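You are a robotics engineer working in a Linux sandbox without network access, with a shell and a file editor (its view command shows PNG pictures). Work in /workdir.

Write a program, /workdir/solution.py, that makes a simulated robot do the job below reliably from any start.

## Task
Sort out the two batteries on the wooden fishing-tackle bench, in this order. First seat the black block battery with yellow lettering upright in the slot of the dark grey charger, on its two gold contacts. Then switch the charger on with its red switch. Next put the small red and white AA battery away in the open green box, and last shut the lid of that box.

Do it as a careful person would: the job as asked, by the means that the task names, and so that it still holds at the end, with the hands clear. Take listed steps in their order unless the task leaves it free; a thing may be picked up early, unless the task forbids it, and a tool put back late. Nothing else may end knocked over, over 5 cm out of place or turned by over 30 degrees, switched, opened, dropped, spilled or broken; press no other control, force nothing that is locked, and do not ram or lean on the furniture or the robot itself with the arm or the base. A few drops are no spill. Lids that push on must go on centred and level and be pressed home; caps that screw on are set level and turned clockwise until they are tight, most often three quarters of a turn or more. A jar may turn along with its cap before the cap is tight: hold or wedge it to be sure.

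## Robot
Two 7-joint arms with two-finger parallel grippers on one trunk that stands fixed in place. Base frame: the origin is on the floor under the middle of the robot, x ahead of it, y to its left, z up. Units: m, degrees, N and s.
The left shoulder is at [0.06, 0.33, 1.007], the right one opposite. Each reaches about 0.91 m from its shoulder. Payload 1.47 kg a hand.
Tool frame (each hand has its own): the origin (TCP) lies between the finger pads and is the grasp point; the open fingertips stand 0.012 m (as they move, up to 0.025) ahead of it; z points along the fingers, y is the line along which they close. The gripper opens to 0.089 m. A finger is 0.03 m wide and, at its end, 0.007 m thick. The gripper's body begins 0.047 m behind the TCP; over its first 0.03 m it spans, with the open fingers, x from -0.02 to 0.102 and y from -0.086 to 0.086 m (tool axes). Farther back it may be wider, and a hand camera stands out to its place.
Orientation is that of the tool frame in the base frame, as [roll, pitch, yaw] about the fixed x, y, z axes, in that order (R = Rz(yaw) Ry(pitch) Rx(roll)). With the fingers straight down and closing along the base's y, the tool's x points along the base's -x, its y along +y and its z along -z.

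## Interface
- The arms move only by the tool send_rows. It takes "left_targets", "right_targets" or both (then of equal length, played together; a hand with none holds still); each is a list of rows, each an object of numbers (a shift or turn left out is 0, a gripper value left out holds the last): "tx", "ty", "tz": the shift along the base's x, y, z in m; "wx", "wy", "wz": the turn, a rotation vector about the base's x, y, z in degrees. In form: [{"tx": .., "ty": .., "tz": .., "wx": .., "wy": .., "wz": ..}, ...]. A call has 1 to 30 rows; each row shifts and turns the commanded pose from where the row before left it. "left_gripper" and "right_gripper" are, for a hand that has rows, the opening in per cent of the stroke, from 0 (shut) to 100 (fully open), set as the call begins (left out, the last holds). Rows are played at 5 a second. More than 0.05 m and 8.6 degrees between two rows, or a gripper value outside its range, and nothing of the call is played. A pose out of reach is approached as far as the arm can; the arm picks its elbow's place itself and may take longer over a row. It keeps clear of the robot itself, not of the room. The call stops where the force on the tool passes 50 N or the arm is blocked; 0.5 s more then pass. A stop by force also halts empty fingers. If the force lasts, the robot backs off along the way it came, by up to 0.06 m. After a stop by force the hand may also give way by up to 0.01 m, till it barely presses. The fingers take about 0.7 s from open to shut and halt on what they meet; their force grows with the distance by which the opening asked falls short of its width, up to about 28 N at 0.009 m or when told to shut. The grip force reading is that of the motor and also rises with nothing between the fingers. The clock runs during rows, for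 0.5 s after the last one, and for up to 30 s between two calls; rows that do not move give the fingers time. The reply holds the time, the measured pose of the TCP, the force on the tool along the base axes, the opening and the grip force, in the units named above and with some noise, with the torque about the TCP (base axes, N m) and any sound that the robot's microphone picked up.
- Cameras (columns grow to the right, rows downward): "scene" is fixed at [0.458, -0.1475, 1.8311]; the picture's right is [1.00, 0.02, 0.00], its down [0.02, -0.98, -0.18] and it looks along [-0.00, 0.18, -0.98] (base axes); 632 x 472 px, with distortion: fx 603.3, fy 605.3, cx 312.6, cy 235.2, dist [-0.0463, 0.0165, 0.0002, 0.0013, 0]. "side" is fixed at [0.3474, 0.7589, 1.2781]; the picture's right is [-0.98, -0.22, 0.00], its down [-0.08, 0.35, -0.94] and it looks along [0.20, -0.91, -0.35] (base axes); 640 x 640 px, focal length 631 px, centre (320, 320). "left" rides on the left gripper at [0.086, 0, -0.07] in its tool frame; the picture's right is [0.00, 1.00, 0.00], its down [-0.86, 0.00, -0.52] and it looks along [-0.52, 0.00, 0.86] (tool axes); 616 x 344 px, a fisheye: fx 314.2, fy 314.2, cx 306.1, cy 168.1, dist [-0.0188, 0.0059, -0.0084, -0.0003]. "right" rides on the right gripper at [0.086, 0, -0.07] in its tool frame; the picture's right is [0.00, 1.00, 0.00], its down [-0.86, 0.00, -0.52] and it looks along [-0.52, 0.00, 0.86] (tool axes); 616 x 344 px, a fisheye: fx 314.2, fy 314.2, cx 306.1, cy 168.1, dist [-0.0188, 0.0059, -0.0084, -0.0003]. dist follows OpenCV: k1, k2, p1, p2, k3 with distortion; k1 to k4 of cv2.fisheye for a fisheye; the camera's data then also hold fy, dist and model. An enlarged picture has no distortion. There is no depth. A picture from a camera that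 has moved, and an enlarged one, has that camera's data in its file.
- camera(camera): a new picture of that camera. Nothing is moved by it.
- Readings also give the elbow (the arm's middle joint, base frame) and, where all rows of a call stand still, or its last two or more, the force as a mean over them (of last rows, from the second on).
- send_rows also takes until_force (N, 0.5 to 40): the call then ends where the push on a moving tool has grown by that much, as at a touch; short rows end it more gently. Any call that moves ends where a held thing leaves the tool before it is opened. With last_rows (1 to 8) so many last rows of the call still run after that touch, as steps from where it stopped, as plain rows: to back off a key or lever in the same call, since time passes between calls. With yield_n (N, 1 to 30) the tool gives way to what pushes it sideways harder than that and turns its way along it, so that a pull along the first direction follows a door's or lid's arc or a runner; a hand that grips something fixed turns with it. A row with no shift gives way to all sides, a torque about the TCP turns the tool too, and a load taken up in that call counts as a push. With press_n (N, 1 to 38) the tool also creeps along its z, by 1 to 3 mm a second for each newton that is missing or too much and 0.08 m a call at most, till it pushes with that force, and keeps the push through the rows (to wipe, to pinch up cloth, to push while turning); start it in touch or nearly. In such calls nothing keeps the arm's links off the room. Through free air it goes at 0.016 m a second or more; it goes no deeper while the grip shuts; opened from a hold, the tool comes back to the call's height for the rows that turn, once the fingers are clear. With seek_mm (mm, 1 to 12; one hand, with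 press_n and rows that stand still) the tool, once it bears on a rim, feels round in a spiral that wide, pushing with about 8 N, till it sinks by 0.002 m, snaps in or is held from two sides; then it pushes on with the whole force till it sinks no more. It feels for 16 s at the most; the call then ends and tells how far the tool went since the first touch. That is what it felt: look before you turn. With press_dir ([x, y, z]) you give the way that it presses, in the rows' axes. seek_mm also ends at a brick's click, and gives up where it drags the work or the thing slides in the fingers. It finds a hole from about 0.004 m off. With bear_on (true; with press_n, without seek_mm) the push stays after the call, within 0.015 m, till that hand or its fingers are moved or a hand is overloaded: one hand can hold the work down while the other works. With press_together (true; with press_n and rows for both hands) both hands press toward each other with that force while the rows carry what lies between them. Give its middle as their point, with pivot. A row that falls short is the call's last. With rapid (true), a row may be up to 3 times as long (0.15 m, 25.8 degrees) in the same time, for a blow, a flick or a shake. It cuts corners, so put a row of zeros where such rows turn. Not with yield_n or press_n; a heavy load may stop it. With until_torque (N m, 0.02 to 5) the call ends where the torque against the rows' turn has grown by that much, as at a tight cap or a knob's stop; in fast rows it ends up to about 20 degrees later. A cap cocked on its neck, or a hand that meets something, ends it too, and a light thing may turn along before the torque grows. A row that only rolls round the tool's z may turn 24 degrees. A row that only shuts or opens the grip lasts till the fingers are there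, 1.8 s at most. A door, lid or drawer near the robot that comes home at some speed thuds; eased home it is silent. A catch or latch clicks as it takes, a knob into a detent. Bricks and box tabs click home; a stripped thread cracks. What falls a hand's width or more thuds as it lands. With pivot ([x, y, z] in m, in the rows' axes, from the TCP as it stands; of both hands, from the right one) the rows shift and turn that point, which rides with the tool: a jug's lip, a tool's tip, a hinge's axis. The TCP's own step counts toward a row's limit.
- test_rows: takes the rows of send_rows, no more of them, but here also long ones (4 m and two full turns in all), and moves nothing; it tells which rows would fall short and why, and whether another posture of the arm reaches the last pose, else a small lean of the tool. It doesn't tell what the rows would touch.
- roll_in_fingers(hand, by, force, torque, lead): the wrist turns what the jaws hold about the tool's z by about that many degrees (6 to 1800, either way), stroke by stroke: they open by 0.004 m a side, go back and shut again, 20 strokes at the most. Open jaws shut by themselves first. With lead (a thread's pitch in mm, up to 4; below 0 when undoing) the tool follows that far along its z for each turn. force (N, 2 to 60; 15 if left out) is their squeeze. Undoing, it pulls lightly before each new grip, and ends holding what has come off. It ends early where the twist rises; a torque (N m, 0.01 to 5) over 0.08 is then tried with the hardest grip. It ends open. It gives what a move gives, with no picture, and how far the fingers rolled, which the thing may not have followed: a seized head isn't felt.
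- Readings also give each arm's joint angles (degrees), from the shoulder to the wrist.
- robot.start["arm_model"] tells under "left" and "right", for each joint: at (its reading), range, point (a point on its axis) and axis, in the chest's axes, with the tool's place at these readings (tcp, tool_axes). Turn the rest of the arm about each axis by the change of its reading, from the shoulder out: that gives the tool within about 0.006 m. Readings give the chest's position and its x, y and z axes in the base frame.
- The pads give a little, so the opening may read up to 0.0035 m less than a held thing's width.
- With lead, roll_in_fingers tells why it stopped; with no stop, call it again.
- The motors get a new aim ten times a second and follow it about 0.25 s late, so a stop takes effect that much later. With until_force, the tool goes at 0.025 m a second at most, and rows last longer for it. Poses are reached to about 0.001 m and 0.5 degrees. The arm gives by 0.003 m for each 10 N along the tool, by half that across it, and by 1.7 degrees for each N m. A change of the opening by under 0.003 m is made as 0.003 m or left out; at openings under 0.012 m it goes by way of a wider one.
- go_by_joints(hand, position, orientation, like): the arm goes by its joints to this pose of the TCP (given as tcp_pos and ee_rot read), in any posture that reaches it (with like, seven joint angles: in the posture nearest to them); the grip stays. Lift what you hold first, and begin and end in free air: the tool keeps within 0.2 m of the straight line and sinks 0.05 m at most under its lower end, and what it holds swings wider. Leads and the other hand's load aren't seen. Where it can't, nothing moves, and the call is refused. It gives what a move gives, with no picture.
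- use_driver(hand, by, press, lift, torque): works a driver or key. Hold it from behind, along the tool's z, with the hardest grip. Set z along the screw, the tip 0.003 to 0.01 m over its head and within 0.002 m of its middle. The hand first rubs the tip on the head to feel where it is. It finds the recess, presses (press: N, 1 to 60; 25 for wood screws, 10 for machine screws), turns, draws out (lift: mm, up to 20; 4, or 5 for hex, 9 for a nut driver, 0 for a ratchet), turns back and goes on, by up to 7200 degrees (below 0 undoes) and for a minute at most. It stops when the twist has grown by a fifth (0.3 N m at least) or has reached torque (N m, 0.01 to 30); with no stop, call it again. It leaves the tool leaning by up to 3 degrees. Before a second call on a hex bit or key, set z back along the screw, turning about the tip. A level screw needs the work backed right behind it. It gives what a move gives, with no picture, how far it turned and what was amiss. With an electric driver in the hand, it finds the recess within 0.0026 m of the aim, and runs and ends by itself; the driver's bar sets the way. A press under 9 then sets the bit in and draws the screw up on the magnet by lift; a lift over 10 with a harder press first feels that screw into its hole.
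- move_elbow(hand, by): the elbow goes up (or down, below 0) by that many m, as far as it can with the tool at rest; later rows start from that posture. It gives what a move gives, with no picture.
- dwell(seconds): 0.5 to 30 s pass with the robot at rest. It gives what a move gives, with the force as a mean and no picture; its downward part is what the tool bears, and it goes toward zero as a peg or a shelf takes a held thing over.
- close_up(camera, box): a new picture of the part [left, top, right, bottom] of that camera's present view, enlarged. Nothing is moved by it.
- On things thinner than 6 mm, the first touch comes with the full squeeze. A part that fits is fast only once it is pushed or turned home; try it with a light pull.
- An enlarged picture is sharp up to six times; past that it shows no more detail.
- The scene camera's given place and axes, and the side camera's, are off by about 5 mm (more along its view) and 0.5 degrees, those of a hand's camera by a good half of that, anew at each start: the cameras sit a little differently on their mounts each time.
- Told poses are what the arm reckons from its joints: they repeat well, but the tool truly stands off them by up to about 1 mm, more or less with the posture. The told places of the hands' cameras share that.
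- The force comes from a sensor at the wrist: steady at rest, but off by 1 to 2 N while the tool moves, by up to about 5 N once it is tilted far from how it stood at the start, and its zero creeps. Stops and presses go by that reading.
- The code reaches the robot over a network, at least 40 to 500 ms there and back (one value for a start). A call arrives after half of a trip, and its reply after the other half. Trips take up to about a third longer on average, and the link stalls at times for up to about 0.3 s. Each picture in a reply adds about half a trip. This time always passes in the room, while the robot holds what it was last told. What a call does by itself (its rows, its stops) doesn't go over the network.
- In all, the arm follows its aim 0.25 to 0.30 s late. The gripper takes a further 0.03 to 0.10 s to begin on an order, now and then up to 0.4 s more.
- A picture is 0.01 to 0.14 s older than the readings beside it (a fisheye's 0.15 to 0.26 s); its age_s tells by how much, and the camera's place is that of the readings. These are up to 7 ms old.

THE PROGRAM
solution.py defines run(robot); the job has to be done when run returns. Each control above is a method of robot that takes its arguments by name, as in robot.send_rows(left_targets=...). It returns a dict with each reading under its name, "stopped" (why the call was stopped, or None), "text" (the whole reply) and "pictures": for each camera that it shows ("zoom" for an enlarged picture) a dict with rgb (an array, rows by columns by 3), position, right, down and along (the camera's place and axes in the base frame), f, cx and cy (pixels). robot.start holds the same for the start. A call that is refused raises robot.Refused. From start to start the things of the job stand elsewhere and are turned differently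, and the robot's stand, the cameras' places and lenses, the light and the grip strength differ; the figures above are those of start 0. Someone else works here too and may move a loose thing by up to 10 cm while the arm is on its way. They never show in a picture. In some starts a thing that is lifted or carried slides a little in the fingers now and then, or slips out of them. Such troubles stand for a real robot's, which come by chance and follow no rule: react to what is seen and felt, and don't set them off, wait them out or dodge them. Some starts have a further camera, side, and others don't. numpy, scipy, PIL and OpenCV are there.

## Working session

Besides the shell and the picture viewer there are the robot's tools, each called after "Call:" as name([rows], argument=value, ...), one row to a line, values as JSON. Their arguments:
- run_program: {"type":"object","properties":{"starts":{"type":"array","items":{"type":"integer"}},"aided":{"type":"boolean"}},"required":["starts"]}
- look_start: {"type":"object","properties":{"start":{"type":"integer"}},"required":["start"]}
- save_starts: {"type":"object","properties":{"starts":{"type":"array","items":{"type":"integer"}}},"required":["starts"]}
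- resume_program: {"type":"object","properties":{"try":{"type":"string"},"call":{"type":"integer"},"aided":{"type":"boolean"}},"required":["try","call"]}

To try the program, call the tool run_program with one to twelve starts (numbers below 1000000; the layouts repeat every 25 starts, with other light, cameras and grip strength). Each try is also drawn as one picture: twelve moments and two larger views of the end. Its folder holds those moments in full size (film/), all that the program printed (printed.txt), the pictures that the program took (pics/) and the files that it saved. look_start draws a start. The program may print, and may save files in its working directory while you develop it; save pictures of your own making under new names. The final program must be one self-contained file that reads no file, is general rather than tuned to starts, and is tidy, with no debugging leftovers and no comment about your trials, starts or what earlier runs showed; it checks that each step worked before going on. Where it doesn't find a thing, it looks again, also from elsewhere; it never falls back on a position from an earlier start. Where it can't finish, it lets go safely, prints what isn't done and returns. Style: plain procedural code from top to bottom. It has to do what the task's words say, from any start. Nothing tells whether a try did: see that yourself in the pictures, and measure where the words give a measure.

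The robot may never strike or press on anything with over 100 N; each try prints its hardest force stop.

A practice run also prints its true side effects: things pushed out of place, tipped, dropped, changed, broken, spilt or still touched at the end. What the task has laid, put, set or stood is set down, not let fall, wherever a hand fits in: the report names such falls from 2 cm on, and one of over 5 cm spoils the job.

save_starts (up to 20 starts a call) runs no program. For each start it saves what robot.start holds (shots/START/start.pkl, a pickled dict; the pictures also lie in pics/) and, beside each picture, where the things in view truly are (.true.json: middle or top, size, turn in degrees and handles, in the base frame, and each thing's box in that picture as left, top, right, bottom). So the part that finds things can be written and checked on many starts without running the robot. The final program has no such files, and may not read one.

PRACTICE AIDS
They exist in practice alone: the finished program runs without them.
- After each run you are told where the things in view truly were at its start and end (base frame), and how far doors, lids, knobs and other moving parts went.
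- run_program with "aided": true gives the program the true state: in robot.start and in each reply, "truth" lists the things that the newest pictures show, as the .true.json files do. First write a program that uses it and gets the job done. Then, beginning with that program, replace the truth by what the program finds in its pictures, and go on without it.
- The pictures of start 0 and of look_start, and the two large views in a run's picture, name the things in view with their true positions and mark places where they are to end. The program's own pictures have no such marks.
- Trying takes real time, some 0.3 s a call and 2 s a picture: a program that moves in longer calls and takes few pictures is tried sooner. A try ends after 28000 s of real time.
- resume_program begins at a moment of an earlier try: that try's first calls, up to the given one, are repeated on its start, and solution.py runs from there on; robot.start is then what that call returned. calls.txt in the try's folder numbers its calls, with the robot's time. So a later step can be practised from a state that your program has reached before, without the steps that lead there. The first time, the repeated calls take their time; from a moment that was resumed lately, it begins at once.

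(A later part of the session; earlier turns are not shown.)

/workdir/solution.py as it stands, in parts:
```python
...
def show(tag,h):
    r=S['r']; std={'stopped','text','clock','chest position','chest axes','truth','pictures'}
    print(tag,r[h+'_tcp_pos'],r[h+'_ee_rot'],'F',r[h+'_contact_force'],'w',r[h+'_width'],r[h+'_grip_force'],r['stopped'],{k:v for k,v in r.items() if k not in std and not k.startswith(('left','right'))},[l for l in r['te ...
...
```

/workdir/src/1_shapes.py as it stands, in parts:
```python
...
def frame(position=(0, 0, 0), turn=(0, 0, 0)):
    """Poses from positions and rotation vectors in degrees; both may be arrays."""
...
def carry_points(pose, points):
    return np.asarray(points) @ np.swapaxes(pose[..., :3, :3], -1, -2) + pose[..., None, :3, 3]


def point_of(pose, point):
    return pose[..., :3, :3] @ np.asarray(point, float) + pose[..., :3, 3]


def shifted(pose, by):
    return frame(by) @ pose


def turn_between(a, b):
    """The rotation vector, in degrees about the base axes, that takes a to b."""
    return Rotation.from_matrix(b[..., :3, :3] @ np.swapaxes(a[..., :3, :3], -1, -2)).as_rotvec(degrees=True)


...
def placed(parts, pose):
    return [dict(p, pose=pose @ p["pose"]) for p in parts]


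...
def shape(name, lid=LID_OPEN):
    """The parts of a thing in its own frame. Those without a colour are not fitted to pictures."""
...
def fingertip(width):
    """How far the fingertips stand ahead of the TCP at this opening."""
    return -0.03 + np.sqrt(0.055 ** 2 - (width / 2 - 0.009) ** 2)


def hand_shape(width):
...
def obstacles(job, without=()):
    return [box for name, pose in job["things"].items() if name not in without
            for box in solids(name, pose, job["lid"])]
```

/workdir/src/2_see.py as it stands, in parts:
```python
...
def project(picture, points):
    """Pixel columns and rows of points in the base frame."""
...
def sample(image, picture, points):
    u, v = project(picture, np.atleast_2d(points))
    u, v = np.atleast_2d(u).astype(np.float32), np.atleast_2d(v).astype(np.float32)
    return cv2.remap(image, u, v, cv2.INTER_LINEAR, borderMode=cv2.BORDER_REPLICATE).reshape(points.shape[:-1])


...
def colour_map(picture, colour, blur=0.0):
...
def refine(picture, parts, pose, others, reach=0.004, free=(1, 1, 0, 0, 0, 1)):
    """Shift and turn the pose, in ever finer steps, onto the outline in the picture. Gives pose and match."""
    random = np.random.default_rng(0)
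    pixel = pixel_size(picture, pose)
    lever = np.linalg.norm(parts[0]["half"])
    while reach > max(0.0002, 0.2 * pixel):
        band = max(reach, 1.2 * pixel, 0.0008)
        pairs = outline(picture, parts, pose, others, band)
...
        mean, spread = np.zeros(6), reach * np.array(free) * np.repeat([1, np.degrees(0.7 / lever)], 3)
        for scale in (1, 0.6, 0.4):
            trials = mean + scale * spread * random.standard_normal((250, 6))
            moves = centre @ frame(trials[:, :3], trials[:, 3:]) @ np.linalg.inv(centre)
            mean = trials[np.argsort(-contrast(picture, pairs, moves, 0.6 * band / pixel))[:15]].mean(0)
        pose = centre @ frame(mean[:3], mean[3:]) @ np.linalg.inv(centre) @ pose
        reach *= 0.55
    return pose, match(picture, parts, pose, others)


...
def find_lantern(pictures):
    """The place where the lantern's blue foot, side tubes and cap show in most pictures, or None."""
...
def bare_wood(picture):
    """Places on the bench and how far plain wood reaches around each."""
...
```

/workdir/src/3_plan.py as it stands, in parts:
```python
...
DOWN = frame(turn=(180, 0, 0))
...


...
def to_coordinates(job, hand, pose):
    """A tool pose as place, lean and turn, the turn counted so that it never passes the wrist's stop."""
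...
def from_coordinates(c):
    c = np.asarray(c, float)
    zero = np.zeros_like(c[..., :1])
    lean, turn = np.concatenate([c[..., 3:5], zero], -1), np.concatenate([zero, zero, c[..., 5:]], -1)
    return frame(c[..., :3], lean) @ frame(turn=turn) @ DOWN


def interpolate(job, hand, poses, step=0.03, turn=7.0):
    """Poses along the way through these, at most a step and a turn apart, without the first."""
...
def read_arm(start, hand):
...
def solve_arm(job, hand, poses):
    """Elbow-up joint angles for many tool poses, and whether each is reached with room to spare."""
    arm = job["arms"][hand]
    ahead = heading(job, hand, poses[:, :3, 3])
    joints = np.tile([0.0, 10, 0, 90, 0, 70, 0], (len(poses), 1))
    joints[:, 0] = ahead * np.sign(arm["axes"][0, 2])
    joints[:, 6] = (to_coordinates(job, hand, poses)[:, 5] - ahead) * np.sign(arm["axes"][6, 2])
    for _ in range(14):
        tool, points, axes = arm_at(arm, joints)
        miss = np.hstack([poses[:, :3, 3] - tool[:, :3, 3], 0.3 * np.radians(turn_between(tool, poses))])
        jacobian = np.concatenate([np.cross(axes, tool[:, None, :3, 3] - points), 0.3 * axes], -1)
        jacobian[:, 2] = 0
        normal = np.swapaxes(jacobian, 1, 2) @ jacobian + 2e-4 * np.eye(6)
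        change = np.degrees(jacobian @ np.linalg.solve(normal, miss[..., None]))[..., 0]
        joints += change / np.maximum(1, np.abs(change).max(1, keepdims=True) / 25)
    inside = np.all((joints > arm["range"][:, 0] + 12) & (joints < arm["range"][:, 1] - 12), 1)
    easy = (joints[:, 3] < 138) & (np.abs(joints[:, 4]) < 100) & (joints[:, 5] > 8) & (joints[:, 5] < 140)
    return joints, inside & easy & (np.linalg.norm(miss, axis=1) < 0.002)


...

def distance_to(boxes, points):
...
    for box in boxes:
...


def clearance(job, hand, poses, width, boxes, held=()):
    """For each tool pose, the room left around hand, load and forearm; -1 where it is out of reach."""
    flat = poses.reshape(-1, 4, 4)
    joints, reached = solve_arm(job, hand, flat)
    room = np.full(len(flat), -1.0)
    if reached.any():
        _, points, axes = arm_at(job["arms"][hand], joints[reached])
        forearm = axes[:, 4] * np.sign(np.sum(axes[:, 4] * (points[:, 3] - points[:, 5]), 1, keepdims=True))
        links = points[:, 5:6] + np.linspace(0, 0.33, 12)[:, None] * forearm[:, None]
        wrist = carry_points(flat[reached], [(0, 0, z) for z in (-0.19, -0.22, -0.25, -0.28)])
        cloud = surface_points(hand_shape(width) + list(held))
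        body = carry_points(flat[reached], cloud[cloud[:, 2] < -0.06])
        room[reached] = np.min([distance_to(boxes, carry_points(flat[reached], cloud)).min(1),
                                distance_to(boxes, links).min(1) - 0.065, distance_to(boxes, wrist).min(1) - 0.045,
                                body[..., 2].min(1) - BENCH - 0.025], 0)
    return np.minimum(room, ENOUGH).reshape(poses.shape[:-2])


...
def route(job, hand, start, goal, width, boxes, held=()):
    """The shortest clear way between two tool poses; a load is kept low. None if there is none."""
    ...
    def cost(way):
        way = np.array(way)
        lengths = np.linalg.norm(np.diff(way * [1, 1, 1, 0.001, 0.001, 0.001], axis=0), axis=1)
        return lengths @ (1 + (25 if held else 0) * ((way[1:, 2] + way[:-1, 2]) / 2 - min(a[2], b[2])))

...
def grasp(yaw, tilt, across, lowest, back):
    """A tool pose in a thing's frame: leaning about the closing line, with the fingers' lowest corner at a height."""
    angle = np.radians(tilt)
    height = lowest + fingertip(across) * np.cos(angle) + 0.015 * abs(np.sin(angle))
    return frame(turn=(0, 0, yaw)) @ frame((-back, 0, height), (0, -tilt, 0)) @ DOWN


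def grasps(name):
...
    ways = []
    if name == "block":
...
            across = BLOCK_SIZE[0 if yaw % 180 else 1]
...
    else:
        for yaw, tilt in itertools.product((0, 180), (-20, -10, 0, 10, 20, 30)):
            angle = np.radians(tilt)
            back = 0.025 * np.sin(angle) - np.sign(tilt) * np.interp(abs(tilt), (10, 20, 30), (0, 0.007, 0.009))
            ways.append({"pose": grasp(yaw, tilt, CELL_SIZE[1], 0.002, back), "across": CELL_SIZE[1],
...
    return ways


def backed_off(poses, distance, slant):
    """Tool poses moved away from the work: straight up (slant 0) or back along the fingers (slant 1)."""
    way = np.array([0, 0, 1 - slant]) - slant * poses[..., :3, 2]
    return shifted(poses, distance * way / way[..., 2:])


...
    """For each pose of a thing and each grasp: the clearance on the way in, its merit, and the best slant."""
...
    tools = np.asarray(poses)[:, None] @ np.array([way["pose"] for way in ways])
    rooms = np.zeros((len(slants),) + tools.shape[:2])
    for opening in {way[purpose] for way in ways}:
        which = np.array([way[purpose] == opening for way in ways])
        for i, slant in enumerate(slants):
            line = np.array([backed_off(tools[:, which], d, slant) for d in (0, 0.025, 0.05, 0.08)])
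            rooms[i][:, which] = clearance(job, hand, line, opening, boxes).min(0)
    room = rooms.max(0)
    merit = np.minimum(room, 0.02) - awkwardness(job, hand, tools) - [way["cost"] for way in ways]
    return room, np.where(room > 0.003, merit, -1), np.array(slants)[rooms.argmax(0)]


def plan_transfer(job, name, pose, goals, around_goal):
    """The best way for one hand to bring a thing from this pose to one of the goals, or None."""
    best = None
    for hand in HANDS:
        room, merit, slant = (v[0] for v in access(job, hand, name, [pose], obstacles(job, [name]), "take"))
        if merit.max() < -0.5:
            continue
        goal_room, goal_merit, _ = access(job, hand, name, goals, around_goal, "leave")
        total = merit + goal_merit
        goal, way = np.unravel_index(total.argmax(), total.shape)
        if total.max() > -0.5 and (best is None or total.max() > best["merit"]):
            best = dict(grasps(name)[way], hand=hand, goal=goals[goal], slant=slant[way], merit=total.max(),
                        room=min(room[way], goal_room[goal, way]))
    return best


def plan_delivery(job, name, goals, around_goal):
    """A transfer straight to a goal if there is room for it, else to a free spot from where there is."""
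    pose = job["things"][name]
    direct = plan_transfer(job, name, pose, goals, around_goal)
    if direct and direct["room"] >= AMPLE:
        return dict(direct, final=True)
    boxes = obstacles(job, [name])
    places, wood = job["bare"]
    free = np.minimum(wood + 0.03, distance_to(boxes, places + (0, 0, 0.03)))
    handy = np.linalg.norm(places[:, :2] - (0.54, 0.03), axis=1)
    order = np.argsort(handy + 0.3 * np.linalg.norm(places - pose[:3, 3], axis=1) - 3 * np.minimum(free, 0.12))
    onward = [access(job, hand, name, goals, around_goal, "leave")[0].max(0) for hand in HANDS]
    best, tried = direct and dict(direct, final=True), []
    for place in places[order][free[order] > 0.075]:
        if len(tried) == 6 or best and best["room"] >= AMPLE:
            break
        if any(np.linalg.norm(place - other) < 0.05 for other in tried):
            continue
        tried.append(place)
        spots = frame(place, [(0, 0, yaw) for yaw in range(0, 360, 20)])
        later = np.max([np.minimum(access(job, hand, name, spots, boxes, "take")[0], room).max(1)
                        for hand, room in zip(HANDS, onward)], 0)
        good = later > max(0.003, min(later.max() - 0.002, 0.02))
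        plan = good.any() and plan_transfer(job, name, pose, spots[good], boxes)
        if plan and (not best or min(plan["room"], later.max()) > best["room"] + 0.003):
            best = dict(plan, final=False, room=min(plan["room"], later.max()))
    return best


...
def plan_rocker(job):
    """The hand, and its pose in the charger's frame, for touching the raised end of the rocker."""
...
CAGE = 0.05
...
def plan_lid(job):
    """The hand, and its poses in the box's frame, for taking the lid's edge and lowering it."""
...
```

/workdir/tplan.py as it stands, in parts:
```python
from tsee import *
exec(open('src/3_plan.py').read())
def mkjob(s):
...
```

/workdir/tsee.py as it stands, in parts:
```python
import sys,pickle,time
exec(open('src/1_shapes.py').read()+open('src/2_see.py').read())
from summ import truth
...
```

```bash
cd /workdir; python - <<'E'
import re
p=open('src/3_plan.py').read()
a=p.index('def grasps(name):'); b=p.index('def backed_off')
p=p[:a]+'''def grasps(name):
    """The ways to take a thing: tool pose in its frame, width held, openings to take and leave it, and a cost."""
    ways = []
    if name == "block":
        for yaw, tilt, shift in itertools.product((0, 90, 180, 270), (-40, -30, -15, 0, 15, 25, 30, 35, 40, 45, 55, 65), (0, 0.014)):
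            across = BLOCK_SIZE[0 if yaw % 180 else 1]
            back = 0.008 * np.sin(np.radians(tilt)) + shift * np.sign(tilt)
            opening = min(across + 0.024, 0.0887)
            if not (shift and (yaw % 180 or not tilt)):
                ways.append({"pose": grasp(yaw, tilt, across, 0.021, back), "across": across, "take": opening,
                             "leave": opening, "cost": 0.0001 * abs(tilt - 33) + 0.3 * shift})
    else:
        for yaw, tilt in itertools.product((0, 180), (-20, -10, 0, 10, 20, 30)):
            angle = np.radians(tilt)
            back = 0.025 * np.sin(angle) - np.sign(tilt) * np.interp(abs(tilt), (10, 20, 30), (0, 0.007, 0.009))
            ways.append({"pose": grasp(yaw, tilt, CELL_SIZE[1], 0.002, back), "across": CELL_SIZE[1],
                         "take": 0.034, "leave": 0.024, "cost": 0.00025 * abs(tilt)})
    return ways


'''+p[b:]
p=p.replace('def access(job, hand, name, poses, boxes, slants=(0,)):','def access(job, hand, name, poses, boxes, purpose):')
p=p.replace('''    ways = grasps(name)
    tools =''','''    ways, slants = grasps(name), (0, 1) if purpose == "take" else (0,)
    tools =''')
p=p.replace('way["opening"]','way[purpose]').replace('obstacles(job, [name]), (0, 1))','obstacles(job, [name]), "take")').replace('goals, around_goal)\n        total','goals, around_goal, "leave")\n        total').replace('access(job, hand, name, goals, around_goal)[0]','access(job, hand, name, goals, around_goal, "leave")[0]').replace('access(job, hand, name, spots, boxes)[0]','access(job, hand, name, spots, boxes, "take")[0]')
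p=p.replace('>= 0.012','>= AMPLE').replace('ENOUGH = 0.03\n','ENOUGH, AMPLE = 0.03, 0.011\n').replace('joints[:, 5] < 130','joints[:, 5] < 140')
a=p.index('def distance_to'); b=p.index('def clearance')
p=p[:a]+'''def distance_to(boxes, points):
    flat = np.ascontiguousarray(points.reshape(-1, 3).T, dtype=np.float32)
    distance = np.full(flat.shape[1], np.inf, np.float32)
    for box in boxes:
        inverse = np.linalg.inv(box["pose"]).astype(np.float32)
        over = np.abs(inverse[:3, :3] @ flat + inverse[:3, 3:]) - np.float32(box["half"] - box["rounding"])[:, None]
        outside = np.sqrt(np.sum(np.maximum(over, 0) ** 2, 0))
        distance = np.minimum(distance, outside + np.minimum(over.max(0), 0) - box["rounding"])
    return distance.reshape(points.shape[:-1])


'''+p[b:]
open('src/3_plan.py','w').write(p)
p=open('src/2_see.py').read()
p=p.replace('centre = frame(point_of(pose, parts[0]["pose"][:3, 3]))','centre = pose @ parts[0]["pose"]')
open('src/2_see.py','w').write(p)
E
export OMP_NUM_THREADS=1 OPENBLAS_NUM_THREADS=1; (python tplan.py 0 3;python tplan.py 7 8) > o1 2>&1 & (python tplan.py 16 17; python tplan.py 23 24) > o2 2>&1; wait; cat o1 o2
cat > src/4_act.py <<'E'


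# ---------------------------------------------------------------- moving

def call(job, control, **arguments):
    reply = getattr(job["robot"], control)(**arguments)
    if "left_tcp_pos" in reply:
        job["reading"] = reply
    return reply


def tool_pose(job, hand):
    reading = job["reading"]
    turn = Rotation.from_euler("xyz", reading[hand + "_ee_rot"], degrees=True).as_rotvec(degrees=True)
    return frame(reading[hand + "_tcp_pos"], turn)


def width_of(job, hand):
    return job["reading"][hand + "_width"]


def rows_through(poses):
    steps = np.hstack([np.diff(poses[:, :3, 3], axis=0), turn_between(poses[:-1], poses[1:])])
    return [dict(zip(("tx", "ty", "tz", "wx", "wy", "wz"), step.tolist())) for step in steps]


def move(job, hand, poses, step=0.03, touch=None):
    """Play rows through these poses. With touch (N), the move may end early; gives why it stopped, or None."""
    start = tool_pose(job, hand)
    rows = rows_through(np.array([start, *interpolate(job, hand, [start, *poses], step)])) + [{"tz": 0.0}] * 2
    guard = {"until_force": touch} if touch else {}
    for first in range(0, len(rows), 30):
        reply = call(job, "send_rows", **{hand + "_targets": rows[first:first + 30]}, **guard)
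        job["heard"] += str(reply.get("heard", ""))
        if reply["stopped"]:
            return reply["stopped"]
    return None


def reach(job, hand, poses, step=0.03, touch=None):
    """A move that has to arrive."""
    stopped = move(job, hand, poses, step, touch)
    if stopped:
        raise RuntimeError(f"the {hand} hand was held up: {stopped}")
    now = tool_pose(job, hand)
    if gap(now, poses[-1]) > 0.005 or np.linalg.norm(turn_between(now, poses[-1])) > 3:
        raise RuntimeError(f"the {hand} hand fell short of its aim")


def set_opening(job, hand, width):
    percent = float(np.clip(100 * width / 0.0887, 0, 100))
    call(job, "send_rows", **{hand + "_targets": [{"tz": 0.0}] * 4, hand + "_gripper": percent})


def load_of(job, hand):
    """The parts of what the hand holds, in the tool's frame."""
    held = job["held"]
    return placed(shape(held["name"]), held["in_tool"]) if held and held["hand"] == hand else []


def travel(job, hand, goal, without=()):
    load = load_of(job, hand)
    way = route(job, hand, tool_pose(job, hand), goal, width_of(job, hand), obstacles(job, without), load)
    if way is None:
        raise RuntimeError(f"there is no clear way for the {hand} hand")
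    reach(job, hand, way, 0.02 if load else 0.035)


def rest_pose(hand):
    return from_coordinates([0.27, 0.36 if hand == "left" else -0.36, 1.13, 0, 0, 0])


def park(job, hand):
    """Take the hand back beside the bench and give the arm its elbow-up posture again."""
    rest = rest_pose(hand)
    if gap(tool_pose(job, hand), rest) > 0.01:
        travel(job, hand, rest)
    joints = solve_arm(job, hand, rest[None])[0][0]
    if np.abs(joints - job["reading"][hand + "_joint angles"]).max() > 20:
        call(job, "go_by_joints", hand=hand, position=rest[:3, 3].tolist(), orientation=[180, 0, 0], like=joints.tolist())
    if width_of(job, hand) < 0.085:
        set_opening(job, hand, 0.0887)


# ---------------------------------------------------------------- looking

FOUND = 0.5


def with_hand(job, hand, picture):
    parts = hand_shape(width_of(job, hand))
    return dict(picture, hand=placed([dict(p, colour="slot") for p in parts], tool_pose(job, hand)))


def hand_view(job, hand):
    return with_hand(job, hand, call(job, "camera", camera=hand)["pictures"][hand])


def close_view(job, hand, point, radius):
    """An enlarged picture from a hand's camera of what lies within this radius of a point."""
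    lens = job["robot"].start["pictures"][hand]
    camera = tool_pose(job, hand) @ job["mounts"][hand]
    now = dict(lens, position=camera[:3, 3], right=camera[:3, 0], down=camera[:3, 1], along=camera[:3, 2])
    u, v = project(now, np.asarray(point))
    half = lens["f"] * np.arctan(radius / np.linalg.norm(point - camera[:3, 3]))
    rows, columns = lens["rgb"].shape[:2]
    box = np.clip([u - half, v - half, u + half, v + half], 0, [columns, rows] * 2).round().astype(int)
    if min(box[2:] - box[:2]) < 30:
        return hand_view(job, hand)
    return with_hand(job, hand, call(job, "close_up", camera=hand, box=box.tolist())["pictures"]["zoom"])


def scene_view(job):
    picture = call(job, "camera", camera="scene")["pictures"]["scene"]
    return dict(picture, position=picture["position"] + job["scene_offset"])


def find(job, picture, name):
    """Search one picture for a thing and note where it is. Tells whether it was there."""
    others = obstacles(job, [name, "lantern"])
    lids = (LID_OPEN, 0) if name == "box" else (job["lid"],)
    pose, score, lid = max((search(picture, name, shape(name, lid), others, [np.eye(4)]) + (lid,) for lid in lids),
                           key=lambda fit: fit[1])
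    if score < FOUND:
        return False
    job["things"][name], job["lid"] = pose, lid
    return True


def lookouts(job):
    """Pictures of the bench: from the scene camera, then from the hands at several places."""
    picture = scene_view(job)
    job["bare"] = bare_wood(picture)
    yield picture
    for hand, x, y, lean in (("left", 0.5, 0.15, 40), ("right", 0.46, -0.12, 40), ("left", 0.66, 0.1, 30),
                             ("right", 0.6, -0.12, 25), ("left", 0.55, 0.33, 30)):
        travel(job, hand, from_coordinates([x, y, 1.1, 0, -lean, 0]))
        picture = hand_view(job, hand)
        park(job, hand)
        yield picture


def survey(job):
    """Find the charger, the box and the batteries that are still loose; what stays unseen is forgotten."""
    missing = [name for name in ("charger", "box", "block", "cell") if name not in job["stowed"]]
    for name in ("block", "cell"):
        if name in missing:
            job["things"].pop(name, None)
    for picture in lookouts(job):
        for name in list(missing):
            if find(job, picture, name):
                missing.remove(name)
                follow_stowed(job)
        if not missing:
            return
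    for name in missing:
        job["things"].pop(name, None)


def follow_stowed(job):
    for name, (holder, within) in job["stowed"].items():
        if holder in job["things"]:
            job["things"][name] = job["things"][holder] @ within


def need(job, *names):
    for name in names:
        if name not in job["things"]:
            raise RuntimeError(f"the {name} is nowhere to be seen")


def look_at(job, hand, name, picture=None):
    """Correct a thing's pose from close by. Fails if it is no longer about where it was."""
    parts, pose = shape(name, job["lid"]), job["things"][name]
    if picture is None:
        middle = np.mean([p["pose"][:3, 3] for p in placed(parts[:2], pose)], 0)
        picture = close_view(job, hand, middle, {"block": 0.075, "cell": 0.055, "charger": 0.11, "box": 0.15}[name])
    held = [job["held"]["name"]] if job["held"] else []
    others = obstacles(job, [name, "lantern"] + held) + placed(load_of(job, hand), tool_pose(job, hand))
    fit, score = refine(picture, parts, pose, others, 0.006)
    if score < FOUND or gap(fit, pose) > 0.02:
        raise RuntimeError(f"the {name} is not where it was")
    job["things"][name] = fit
    follow_stowed(job)
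    return fit


def first_look(job):
    """Find the lantern, and set the scene camera right by what the nearer hand cameras show."""
    pictures = job["robot"].start["pictures"]
    near = [with_hand(job, hand, pictures[hand]) for hand in HANDS]
    offsets = []
    for name in ("charger", "box", "block", "cell"):
        if find(job, dict(pictures["scene"]), name):
            for picture in near:
                pose = job["things"][name]
                fit, score = refine(picture, shape(name, job["lid"]), pose, obstacles(job, [name]), 0.01)
                if score > 0.65 and gap(fit, pose) < 0.03:
                    offsets.append(fit[:3, 3] - pose[:3, 3])
    if len(offsets) >= 3:
        job["scene_offset"] = np.median(offsets, 0)
    for hand in HANDS:
        reach(job, hand, [rest_pose(hand)])
        park(job, hand)
    views = [dict(picture) for picture in pictures.values()]
    reach(job, "right", [frame(rest_pose("right")[:3, 3] + (0.1, 0, 0.02), (0, -55, 0)) @ DOWN])
    lantern = find_lantern(views + [hand_view(job, "right")])
    reach(job, "right", [rest_pose("right")])
    if lantern is not None:
        job["things"]["lantern"] = lantern


# ---------------------------------------------------------------- taking and leaving

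def check_grip(job):
    held = job["held"]
    if abs(width_of(job, held["hand"]) - held["across"] + 0.0015) > 0.004:
        raise RuntimeError(f"the {held['name']} is not in the fingers as it should be")


def take(job, name, plan):
    """Go to a thing, looking again at each stage, grip it and lift it clear."""
    hand, things = plan["hand"], job["things"]
    set_opening(job, hand, plan["take"])
    travel(job, hand, backed_off(things[name] @ plan["pose"], 0.08, plan["slant"]))
    for height in (0.04 if name == "block" else 0.022, 0):
        aim = look_at(job, hand, name) @ plan["pose"]
        now = tool_pose(job, hand)
        level = backed_off(aim, now[2, 3] - aim[2, 3], plan["slant"])
        reach(job, hand, [level, backed_off(aim, height, plan["slant"])], 0.005, touch=3)
    pose = look_at(job, hand, name)
    if gap(pose @ plan["pose"], aim) > 0.006:
        raise RuntimeError(f"the {name} is not between the fingers")
    set_opening(job, hand, 0)
    job["held"] = dict(plan, name=name, in_tool=np.linalg.inv(plan["pose"]))
    del things[name]
    check_grip(job)
    clear = shifted(tool_pose(job, hand), (0, 0, 0.008))
    reach(job, hand, [clear, backed_off(clear, 0.027, plan["slant"])], 0.008)
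    check_grip(job)


def lower(job, pose):
    """Bring what is held down onto this pose by touch. Gives how far above the pose it came to rest."""
    held = job["held"]
    aim = pose @ np.linalg.inv(held["in_tool"])
    check_grip(job)
    stopped = move(job, held["hand"], [shifted(aim, (0, 0, 0.006))], 0.005, touch=4)
    stopped = stopped or move(job, held["hand"], [shifted(aim, (0, 0, -0.008))], 0.0015, touch=3)
    check_grip(job)
    if not stopped:
        raise RuntimeError(f"the {held['name']} met nothing to rest on")
    return tool_pose(job, held["hand"])[2, 3] - aim[2, 3]


def let_go(job):
    held = job["held"]
    hand = held["hand"]
    job["things"][held["name"]] = tool_pose(job, hand) @ held["in_tool"]
    set_opening(job, hand, held["leave"])
    job["held"] = None
    reach(job, hand, [shifted(tool_pose(job, hand), (0, 0, 0.08))], 0.012)


def set_aside(job, spot):
    """Stand what is held on a free spot of the bench."""
    held = job["held"]
    travel(job, held["hand"], shifted(spot @ np.linalg.inv(held["in_tool"]), (0, 0, 0.035)))
    if lower(job, spot) > 0.012:
        raise RuntimeError(f"something is in the way of the {held['name']}")
    let_go(job)
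    park(job, held["hand"])


def fetch(job, name, holder, goals, without):
    """Get a battery into a hand that can bring it to its holder, by way of a free spot if need be."""
    for _ in range(3):
        need(job, name, holder)
        plan = plan_delivery(job, name, goals(job), obstacles(job, without))
        if plan is None:
            raise RuntimeError(f"there is no way to grip the {name}")
        take(job, name, plan)
        if plan["final"]:
            return plan["hand"], np.linalg.inv(job["things"][holder]) @ plan["goal"]
        set_aside(job, plan["goal"])
        survey(job)
    raise RuntimeError(f"the {name} can't be brought within reach")


# ---------------------------------------------------------------- the four steps

def seat_block(job):
    hand, within = fetch(job, "block", "charger", slot_poses, ["block", "charger"])
    held, things = job["held"], job["things"]
    above = shifted(things["charger"] @ within @ held["pose"], (0, 0, 0.033))
    back = -above[:3, 0] * (1, 1, 0) / np.linalg.norm(above[:2, 0])
    travel(job, hand, shifted(above, 0.11 * back))
    picture = close_view(job, hand, point_of(tool_pose(job, hand), (0.0, 0, 0.03)), 0.1)
    look_at(job, hand, "charger", picture)
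    goal = things["charger"] @ within
    travel(job, hand, shifted(goal @ np.linalg.inv(held["in_tool"]), (0, 0, 0.028)))
    close_view(job, hand, point_of(tool_pose(job, hand), (0.0, 0, 0.03)), 0.07)
    height = lower(job, goal)
    if height > 0.007:
        raise RuntimeError("the block came to rest on the slot's rim")
    move(job, hand, [shifted(tool_pose(job, hand), (0, 0, -0.006))], 0.001, touch=8)
    let_go(job)
    job["stowed"]["block"] = ("charger", within)
    follow_stowed(job)
    look_at(job, hand, "charger")
    park(job, hand)


def display_lit(job, picture):
    x, y = np.meshgrid(np.linspace(-0.071, -0.053, 25), np.linspace(-0.003, 0.043, 60))
    points = carry_points(job["things"]["charger"], np.stack([x.ravel(), y.ravel(), np.full(x.size, 0.0305)], -1))
    light = sample(colour_map(picture, "light"), picture, points)
    return np.mean(light < np.percentile(light, 80) - 0.45) > 0.04


def switch_on(job):
    need(job, "charger")
    plan = plan_rocker(job)
    if plan is None:
        raise RuntimeError("the switch is out of reach")
    hand, tool = plan
    lookout = job["things"]["charger"] @ frame((-0.09, 0, 0.13), (0, -30, 0)) @ DOWN
    travel(job, hand, lookout)
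    picture = close_view(job, hand, point_of(job["things"]["charger"], (-0.03, 0, 0.03)), 0.1)
    aim = look_at(job, hand, "charger", picture) @ tool
    set_opening(job, hand, 0)
    travel(job, hand, shifted(aim, (0, 0, 0.05)))
    reach(job, hand, [shifted(aim, (0, 0, 0.006))], 0.005, touch=3)
    move(job, hand, [shifted(aim, (0, 0, -0.012))], 0.001, touch=10)
    reach(job, hand, [shifted(aim, (0, 0, 0.05))], 0.012)
    travel(job, hand, lookout)
    set_opening(job, hand, 0.0887)
    picture = close_view(job, hand, point_of(job["things"]["charger"], (-0.03, 0, 0.03)), 0.1)
    look_at(job, hand, "charger", picture)
    if not display_lit(job, picture):
        raise RuntimeError("the display stays blank")
    park(job, hand)


def stow_cell(job):
    hand, within = fetch(job, "cell", "box", box_poses, ["cell"])
    held, things = job["held"], job["things"]
    travel(job, hand, shifted(things["box"] @ within @ held["pose"], (0, 0, 0.08)))
    goal = look_at(job, hand, "box", hand_view(job, hand)) @ within
    reach(job, hand, [shifted(goal @ held["pose"], (0, 0, 0.07))], 0.01)
    if lower(job, goal) > 0.015:
        raise RuntimeError("the cell did not reach the bottom of the box")
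    let_go(job)
    look_at(job, hand, "cell")
    job["stowed"]["cell"] = ("box", np.linalg.inv(things["box"]) @ things["cell"])
    park(job, hand)


def shut_lid(job):
    need(job, "box")
    plan = plan_lid(job)
    if plan is None:
        raise RuntimeError("the lid is out of reach")
    hand, arc = plan
    set_opening(job, hand, CAGE)
    travel(job, hand, shifted(job["things"]["box"] @ arc[0], (0, 0, 0.045)))
    box = look_at(job, hand, "box", hand_view(job, hand))
    reach(job, hand, [shifted(box @ arc[0], (0, 0, 0.035)), box @ arc[0]], 0.005, touch=3)
    move(job, hand, box @ arc[1:], 0.006, touch=12)
    end = tool_pose(job, hand)
    reach(job, hand, [shifted(end, box[:3, :3] @ (0, -0.012, 0.004)), shifted(end, box[:3, :3] @ (0, -0.012, 0.03))], 0.004)
    job["lid"] = 0
    set_opening(job, hand, 0)
    tool = arc[-1]
    tip = min((point_of(tool, (x, y, fingertip(0))) for x in (-0.015, 0.015) for y in (-0.007, 0.007)), key=lambda p: p[2])
    middle = point_of(tool, (0, 0, fingertip(0)))
    aim = box @ shifted(tool, (0, -0.042 - middle[1], HINGE[2] - tip[2]))
    reach(job, hand, [shifted(aim, (0, 0, 0.025))], 0.01)
    move(job, hand, [shifted(aim, (0, 0, -0.008))], 0.002, touch=8)
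    reach(job, hand, [shifted(aim, (0, 0, 0.09))], 0.015)
    look_at(job, hand, "box", hand_view(job, hand))
    park(job, hand)


def recover(job):
    """After a setback: put down what is held, and take both hands away."""
    for hand in HANDS:
        if gap(tool_pose(job, hand), rest_pose(hand)) > 0.01:
            if job["held"] and job["held"]["hand"] == hand:
                job["held"] = None
            move(job, hand, [backed_off(tool_pose(job, hand), 0.06, 0.5)], 0.01)
            park(job, hand)


def run(robot):
    job = {"robot": robot, "reading": robot.start, "things": {}, "stowed": {}, "held": None, "lid": LID_OPEN,
           "heard": "", "scene_offset": np.zeros(3), "arms": {}, "mounts": {}}
    for hand in HANDS:
        lens = robot.start["pictures"][hand]
        camera = frame(lens["position"])
        camera[:3, :3] = np.array([lens["right"], lens["down"], lens["along"]]).T
        job["mounts"][hand] = np.linalg.inv(tool_pose(job, hand)) @ camera
        job["arms"][hand] = read_arm(robot.start, hand)
    first_look(job)
    for step in (seat_block, switch_on, stow_cell, shut_lid):
        for _ in range(3):
            try:
                survey(job)
                step(job)
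                break
            except RuntimeError as trouble:
                print(f"{step.__name__}: {trouble}")
                recover(job)
        else:
            print("not done:", step.__name__)
            return
    print("All done.")
E
cat > src/9_dev.py <<'E'


# ---- development hooks
import pickle as _pk, time as _tm
_D={'n':0,'truth':{},'t0':_tm.process_time()}
_KEY={'block':'sounder battery','cell':'aa battery','box':'lure box','charger':'battery charger bay'}
def _log(*a): print('[%d]'%_D['n'],*a)
def _terr(name,p):
    t=_D['truth'].get(_KEY.get(name))
    if not t: return 'at %s'%(p[:3,3].round(3),)
    xy=(t.get('centre') or t['top'])[:2]; yaw=t['yaw']+(90 if name=='charger' else 0); m=180 if name in('block','cell') else 360
    return 'err %s %.1f'%(((p[:2,3]-xy)*1000).round(1),(np.degrees(np.arctan2(p[1,0],p[0,0]))-yaw+m/2)%m-m/2)
_call=call
def call(job,control,**k):
    r=_call(job,control,**k); _D['n']+=1
    if r.get('pictures'):
        _D['truth']={t['name']:t for t in r.get('truth',[])}
        pic=list(r['pictures'].values())[0]
        st={a:job[a] for a in('things','held','lid','stowed')}
        _pk.dump(dict(pic={a:b for a,b in pic.items() if a!='rgb'},cam=k['camera'],truth=r.get('truth'),state=st,tool={h:(tool_pose(job,h),width_of(job,h)) for h in HANDS}),open('p%03d.pkl'%_D['n'],'wb'))
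    h='left' if 'left_targets' in k else 'right' if 'right_targets' in k else None
    if h and control=='send_rows' and (r['stopped'] or 'heard' in r or h+'_gripper' in k or VERBOSE):
        _log('  ',h,r[h+'_tcp_pos'],'F',r[h+'_contact_force'],'w',r[h+'_width'],r.get('heard',''),(r['stopped'] or '')[:75],r[h+'_joint angles'] if VERBOSE else '')
    if control=='go_by_joints': _log('by joints',k['hand'])
    return r
VERBOSE=False
_refine=refine
def refine(*a,**k):
    r=_refine(*a,**k); _D['score']=r[1]; _D['fit']=r[0]; return r
_search=search
def search(pic,name,*a):
    r=_search(pic,name,*a); _D.setdefault('s',[]).append(round(float(r[1]),2)); return r
_find=find
def find(job,pic,name,*a):
    _D['s']=[]; ok=_find(job,pic,name,*a)
    if not ok or max(_D['s'])<0.7 or VERBOSE: _log('find',name,_D['s'],ok and _terr(name,job['things'][name]))
    return ok
_look=look_at
def look_at(job,hand,name,*a,**k):
    try: return _look(job,hand,name,*a,**k)
    finally: _log('look',hand,name,'%.2f'%_D['score'],_terr(name,_D['fit']))
_take=take
def take(job,name,plan):
    _log('take',name,plan['hand'],'final' if plan['final'] else 'STAGE','room %.3f'%plan['room'],'w',plan['across'],'slant',plan['slant'],to_coordinates(job,plan['hand'],job['things'][name]@plan['pose']).round(2),'->',to_coordinates(job,plan['hand'],plan['goal']@plan['pose']).round(2))
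    return _take(job,name,plan)
_lower=lower
def lower(job,pose,*a,**k):
    r=_lower(job,pose,*a,**k); _log('lower',round(r,4)); return r
_first=first_look
def first_look(job):
    _first(job); _log('offset',job['scene_offset'].round(4),'lantern',job['things']['lantern'][:2,3].round(3) if 'lantern' in job['things'] else None)
_run=run
def run(robot):
    np.set_printoptions(suppress=True,linewidth=200); _run(robot); print('cpu %.0f'%(_tm.process_time()-_D['t0']))
E
cat > mk.sh <<'E'
cd /workdir; cat src/[1-4]_*.py > final.py; if [ "$1" = final ]; then cp final.py solution.py; else cat final.py src/9_dev.py > solution.py; fi
E
sh mk.sh; sed -i 's/^VERBOSE=False/VERBOSE=True/' solution.py
```

```text
0 lant[-40.  50.] B: l fin room18 sl0 w70 goal[0.77 0.15][ -0. -35.   0.] | R r | C: l fin room13 sl0 w14 goal[ 0.52 -0.17][ -0.   0. -76.] | L r [20.  0.] 4s
1 lant[-10.  20.] B: l fin room28 sl0 w45 goal[0.77 0.16][-40.  -0. -90.] | R r | C: l fin room13 sl0 w14 goal[ 0.5  -0.14][ -0.   0. -48.] | L r [20.  0.] 8s
2 lant[-20.  30.] B: r STG room15 sl0 w70 goal[0.54 0.11][ -6. -34. -10.] l fin room30 sl0 w45 goal[0.77 0.16][-40.  -0. -90.] | R r | C: r fin room13 sl0 w14 goal[ 0.54 -0.12][ -0.   0. -81.] | L r [20.  0.] 24s
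7 lant[  0. -10.] B: l fin room30 sl0 w45 goal[0.77 0.16][-40.   0. -90.] | R r | C: l fin room13 sl0 w14 goal[ 0.48 -0.13][   0.   -0. -209.] | L r [20. -0.] 12s
16 lant[-10.  10.] B: r STG room12 sl0 w70 goal[0.54 0.03][  5.  30. -10.] l fin room30 sl0 w70 goal[0.77 0.1 ][ -0. -30.  -0.] | R r | C: l fin room13 sl0 w14 goal[ 0.45 -0.16][   0.   -0. -188.] | L r [ 20. -15.] 14s
23 lant[-10.   0.] B: r fin room11 sl0 w70 goal[0.76 0.15][ -0. -55.  -0.] | R r | C: l fin room13 sl0 w14 goal[ 0.49 -0.23][ -0.   0. -84.] | L l [-0.  0.] 76s
```

Call:
run_program(starts=[0], aided=true)

```text
start 0: the program ran to its end; ended at 184 s after 62 calls; force stops 0; side effects: none; picture: runs/005_start0/film.png
truly, at the start (base frame, m): sounder battery middle [0.626, 0.155, 0.825], turned -50.0 degrees; battery charger bay top [0.77, 0.15, 0.832], turned -90.0 degrees; battery charger switch middle [0.708, 0.115, 0.835], turned to -10.0 degrees (shut -10.0, open 10.0); aa battery middle [0.473, 0.119, 0.807], turned 138.0 degrees; lure box middle [0.516, -0.158, 0.825], turned 14.0 degrees; lure box lid middle [0.498, -0.089, 0.92], turned to 100.0 degrees (shut 0.0, open 100.0); oil lantern middle [0.64, -0.38, 0.977], turned -90.0 degrees; oil lantern globe middle [0.638, -0.38, 0.929], slid to -0.0 (shut 0.0, open 0.04); oil lantern wick dial middle [0.571, -0.38, 0.832], turned to 0.0 degrees (shut 0.0, open 90.0); spoon lure middle [0.495, 0.297, 0.811], turned -90.0 degrees; spoon lure middle [0.499, 0.346, 0.811], turned -77.0 degrees
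truly, at the end (base frame, m): sounder battery middle [0.767, 0.151, 0.857], turned -90.0 degrees; battery charger bay top [0.77, 0.15, 0.832], turned -90.0 degrees; battery charger switch middle [0.708, 0.115, 0.835], turned to 10.0 degrees (shut -10.0, open 10.0); aa battery middle [0.473, 0.119, 0.807], turned 138.0 degrees; lure box middle [0.516, -0.158, 0.825], turned 14.0 degrees; lure box lid middle [0.498, -0.089, 0.92], turned to 100.0 degrees (shut 0.0, open 100.0); spoon lure middle [0.499, 0.346, 0.811], turned -77.0 degrees; wobbler lure middle [0.513, 0.395, 0.816], turned -86.0 degrees; wobbler lure middle [0.503, 0.437, 0.816], turned -79.0 degrees; spoon lure middle [0.495, 0.297, 0.811], turned -90.0 degrees; lure tray middle [0.51, 0.38, 0.812], turned -90.0 degrees; wobbler lure middle [0.504, 0.475, 0.816], turned -85.0 degrees; oil lantern middle [0.64, -0.38, 0.977], turned -90.0 degrees; oil lantern globe middle [0.638, -0.38, 0.929], slid to -0.0 (shut 0.0, open 0.04); oil lantern wick dial middle [0.571, -0.38, 0.832], turned to 0.0 degrees (shut 0.0, open 90.0)
truly, parts that move: battery charger switch turns from -10 (shut) to 10 (open) degrees: -10 at the start, -10 to 10 on the way, 10 at the end; lure box lid turns from 0 (shut) to 100 (open) degrees: 100 at the start, 100 to 100 on the way, 100 at the end; oil lantern globe slides from 0 (shut) to 40 (open) mm: -0 at the start, -0 to -0 on the way, -0 at the end; oil lantern wick dial turns from 0 (shut) to 90 (open) degrees: 0 at the start, 0 to 0 on the way, 0 at the end; tackle bench sixth drawer slides from 0 (shut) to 394 (open) mm: 0 at the start, 0 to 0 on the way, 0 at the end; dynamo lamp crank turns from 0 (shut) to 360 (open) degrees: 0 at the start, 0 to 0 on the way,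 0 at the end; dynamo lamp switch turns from -10 (shut) to 10 (open) degrees: -10 at the start, -10 to -10 on the way, -10 at the end
 0.7] -0.3
[39] find box [0.81, 0.62] err [0.2 3.4] 0.2
[39] find cell [0.93] err [3. 1.] 1.2
[40]    right [0.6825, 0.1519, 0.9304] F [0.0, 0.1, 0.6] w 0.0887   [-118.1, -63.7, 132.2, 47.4, 25.4, 56.2, 35.2]
[41] look right charger 0.99 err [1.4 1.1] 0.1
[42]    right [0.6826, 0.1515, 0.9304] F [0.1, 0.0, 0.4] w 0.0   [-118.0, -63.7, 132.2, 47.5, 25.4, 56.1, 35.2]
[43]    right [0.7151, 0.1159, 0.9147] F [0.1, 0.0, 0.5] w 0.0   [-132.7, -66.6, 149.3, 33.8, 14.2, 62.6, -55.2]
[44]    right [0.7145, 0.1164, 0.8718] F [0.1, 0.0, 0.6] w 0.0   [-130.3, -66.8, 148.5, 41.8, 15.4, 55.5, -55.5]
[45]    right [0.7146, 0.1165, 0.86] F [-1.1, -2.4, 8.7] w 0.0   [-129.0, -66.9, 147.6, 44.5, 15.4, 52.6, -55.2]
[46]    right [0.7142, 0.1162, 0.9078] F [-0.1, 0.1, 0.5] w 0.0   [-131.7, -66.7, 147.4, 35.4, 16.4, 61.7, -55.9]
switch_on: the right hand fell short of its aim
[47]    right [0.7006, 0.1157, 0.9683] F [0.0, 0.0, 0.2] w 0.0   [-132.4, -64.2, 146.3, 29.2, 16.8, 70.3, -56.2]
[48]    right [0.2697, -0.36, 1.13] F [0.0, 0.1, 0.1] w 0.0   [-127.4, 60.8, 155.1, 126.5, -23.1, 110.4, 31.4]
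[49] by joints right
[50]    right [0.2702, -0.3604, 1.1297] F [-0.1, 0.1, 0.1] w 0.0887   [-7.9, -49.1, -0.1, 128.7, -0.1, 100.3, -8.1]
[51] find charger [0.93] err [2.6 0.7] -0.2
[51] find box [0.81, 0.62] err [0.3 3.4] 0.2
[51] find cell [0.93] err [3.1 1. ] 1.3
[52]    right [0.6824, 0.1521, 0.9298] F [0.0, 0.2, 0.3] w 0.0887   [30.7, 59.6, 29.8, 45.1, -51.8, 63.1, 60.3]
[53] look right charger 0.99 err [0.9 2.2] 0.2
[54]    right [0.6824, 0.1522, 0.93] F [0.0, 0.1, 0.4] w 0.0   [30.7, 59.6, 29.8, 45.1, -51.8, 63.1, 60.3]
[55]    right [0.7137, 0.1169, 0.9157] F [0.0, 0.1, 0.4] w 0.0   [28.9, 68.1, 35.9, 30.8, -51.9, 69.5, -39.9]
[56]    right [0.7137, 0.1163, 0.8715] F [0.2, 0.2, 0.4] w 0.0   [24.7, 68.2, 38.9, 40.3, -57.4, 63.7, -34.4]
[57]    right [0.7141, 0.1162, 0.8596] F [-0.8, -0.9, 8.3] w 0.0   [24.5, 68.8, 38.4, 41.1, -57.4, 62.3, -33.7]
[58]    right [0.7138, 0.1172, 0.9089] F [0.0, 0.2, 0.4] w 0.0   [27.8, 68.4, 38.4, 32.4, -54.6, 69.1, -38.7]
switch_on: the right hand fell short of its aim
[59]    right [0.6999, 0.1172, 0.9689] F [0.2, 0.1, 0.5] w 0.0   [31.5, 67.1, 40.4, 23.6, -54.8, 77.5, -42.4]
[60]    right [0.2697, -0.3595, 1.1306] F [0.0, 0.2, 0.2] w 0.0   [-28.2, -50.2, 9.7, 128.2, 7.7, 101.5, -20.1]
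[61] by joints right
[62]    right [0.2698, -0.3597, 1.1302] F [-0.1, 0.0, 0.1] w 0.0887   [-7.9, -49.0, -0.1, 128.6, 0.0, 100.5, -7.7]
not done: switch_on
cpu 24
```

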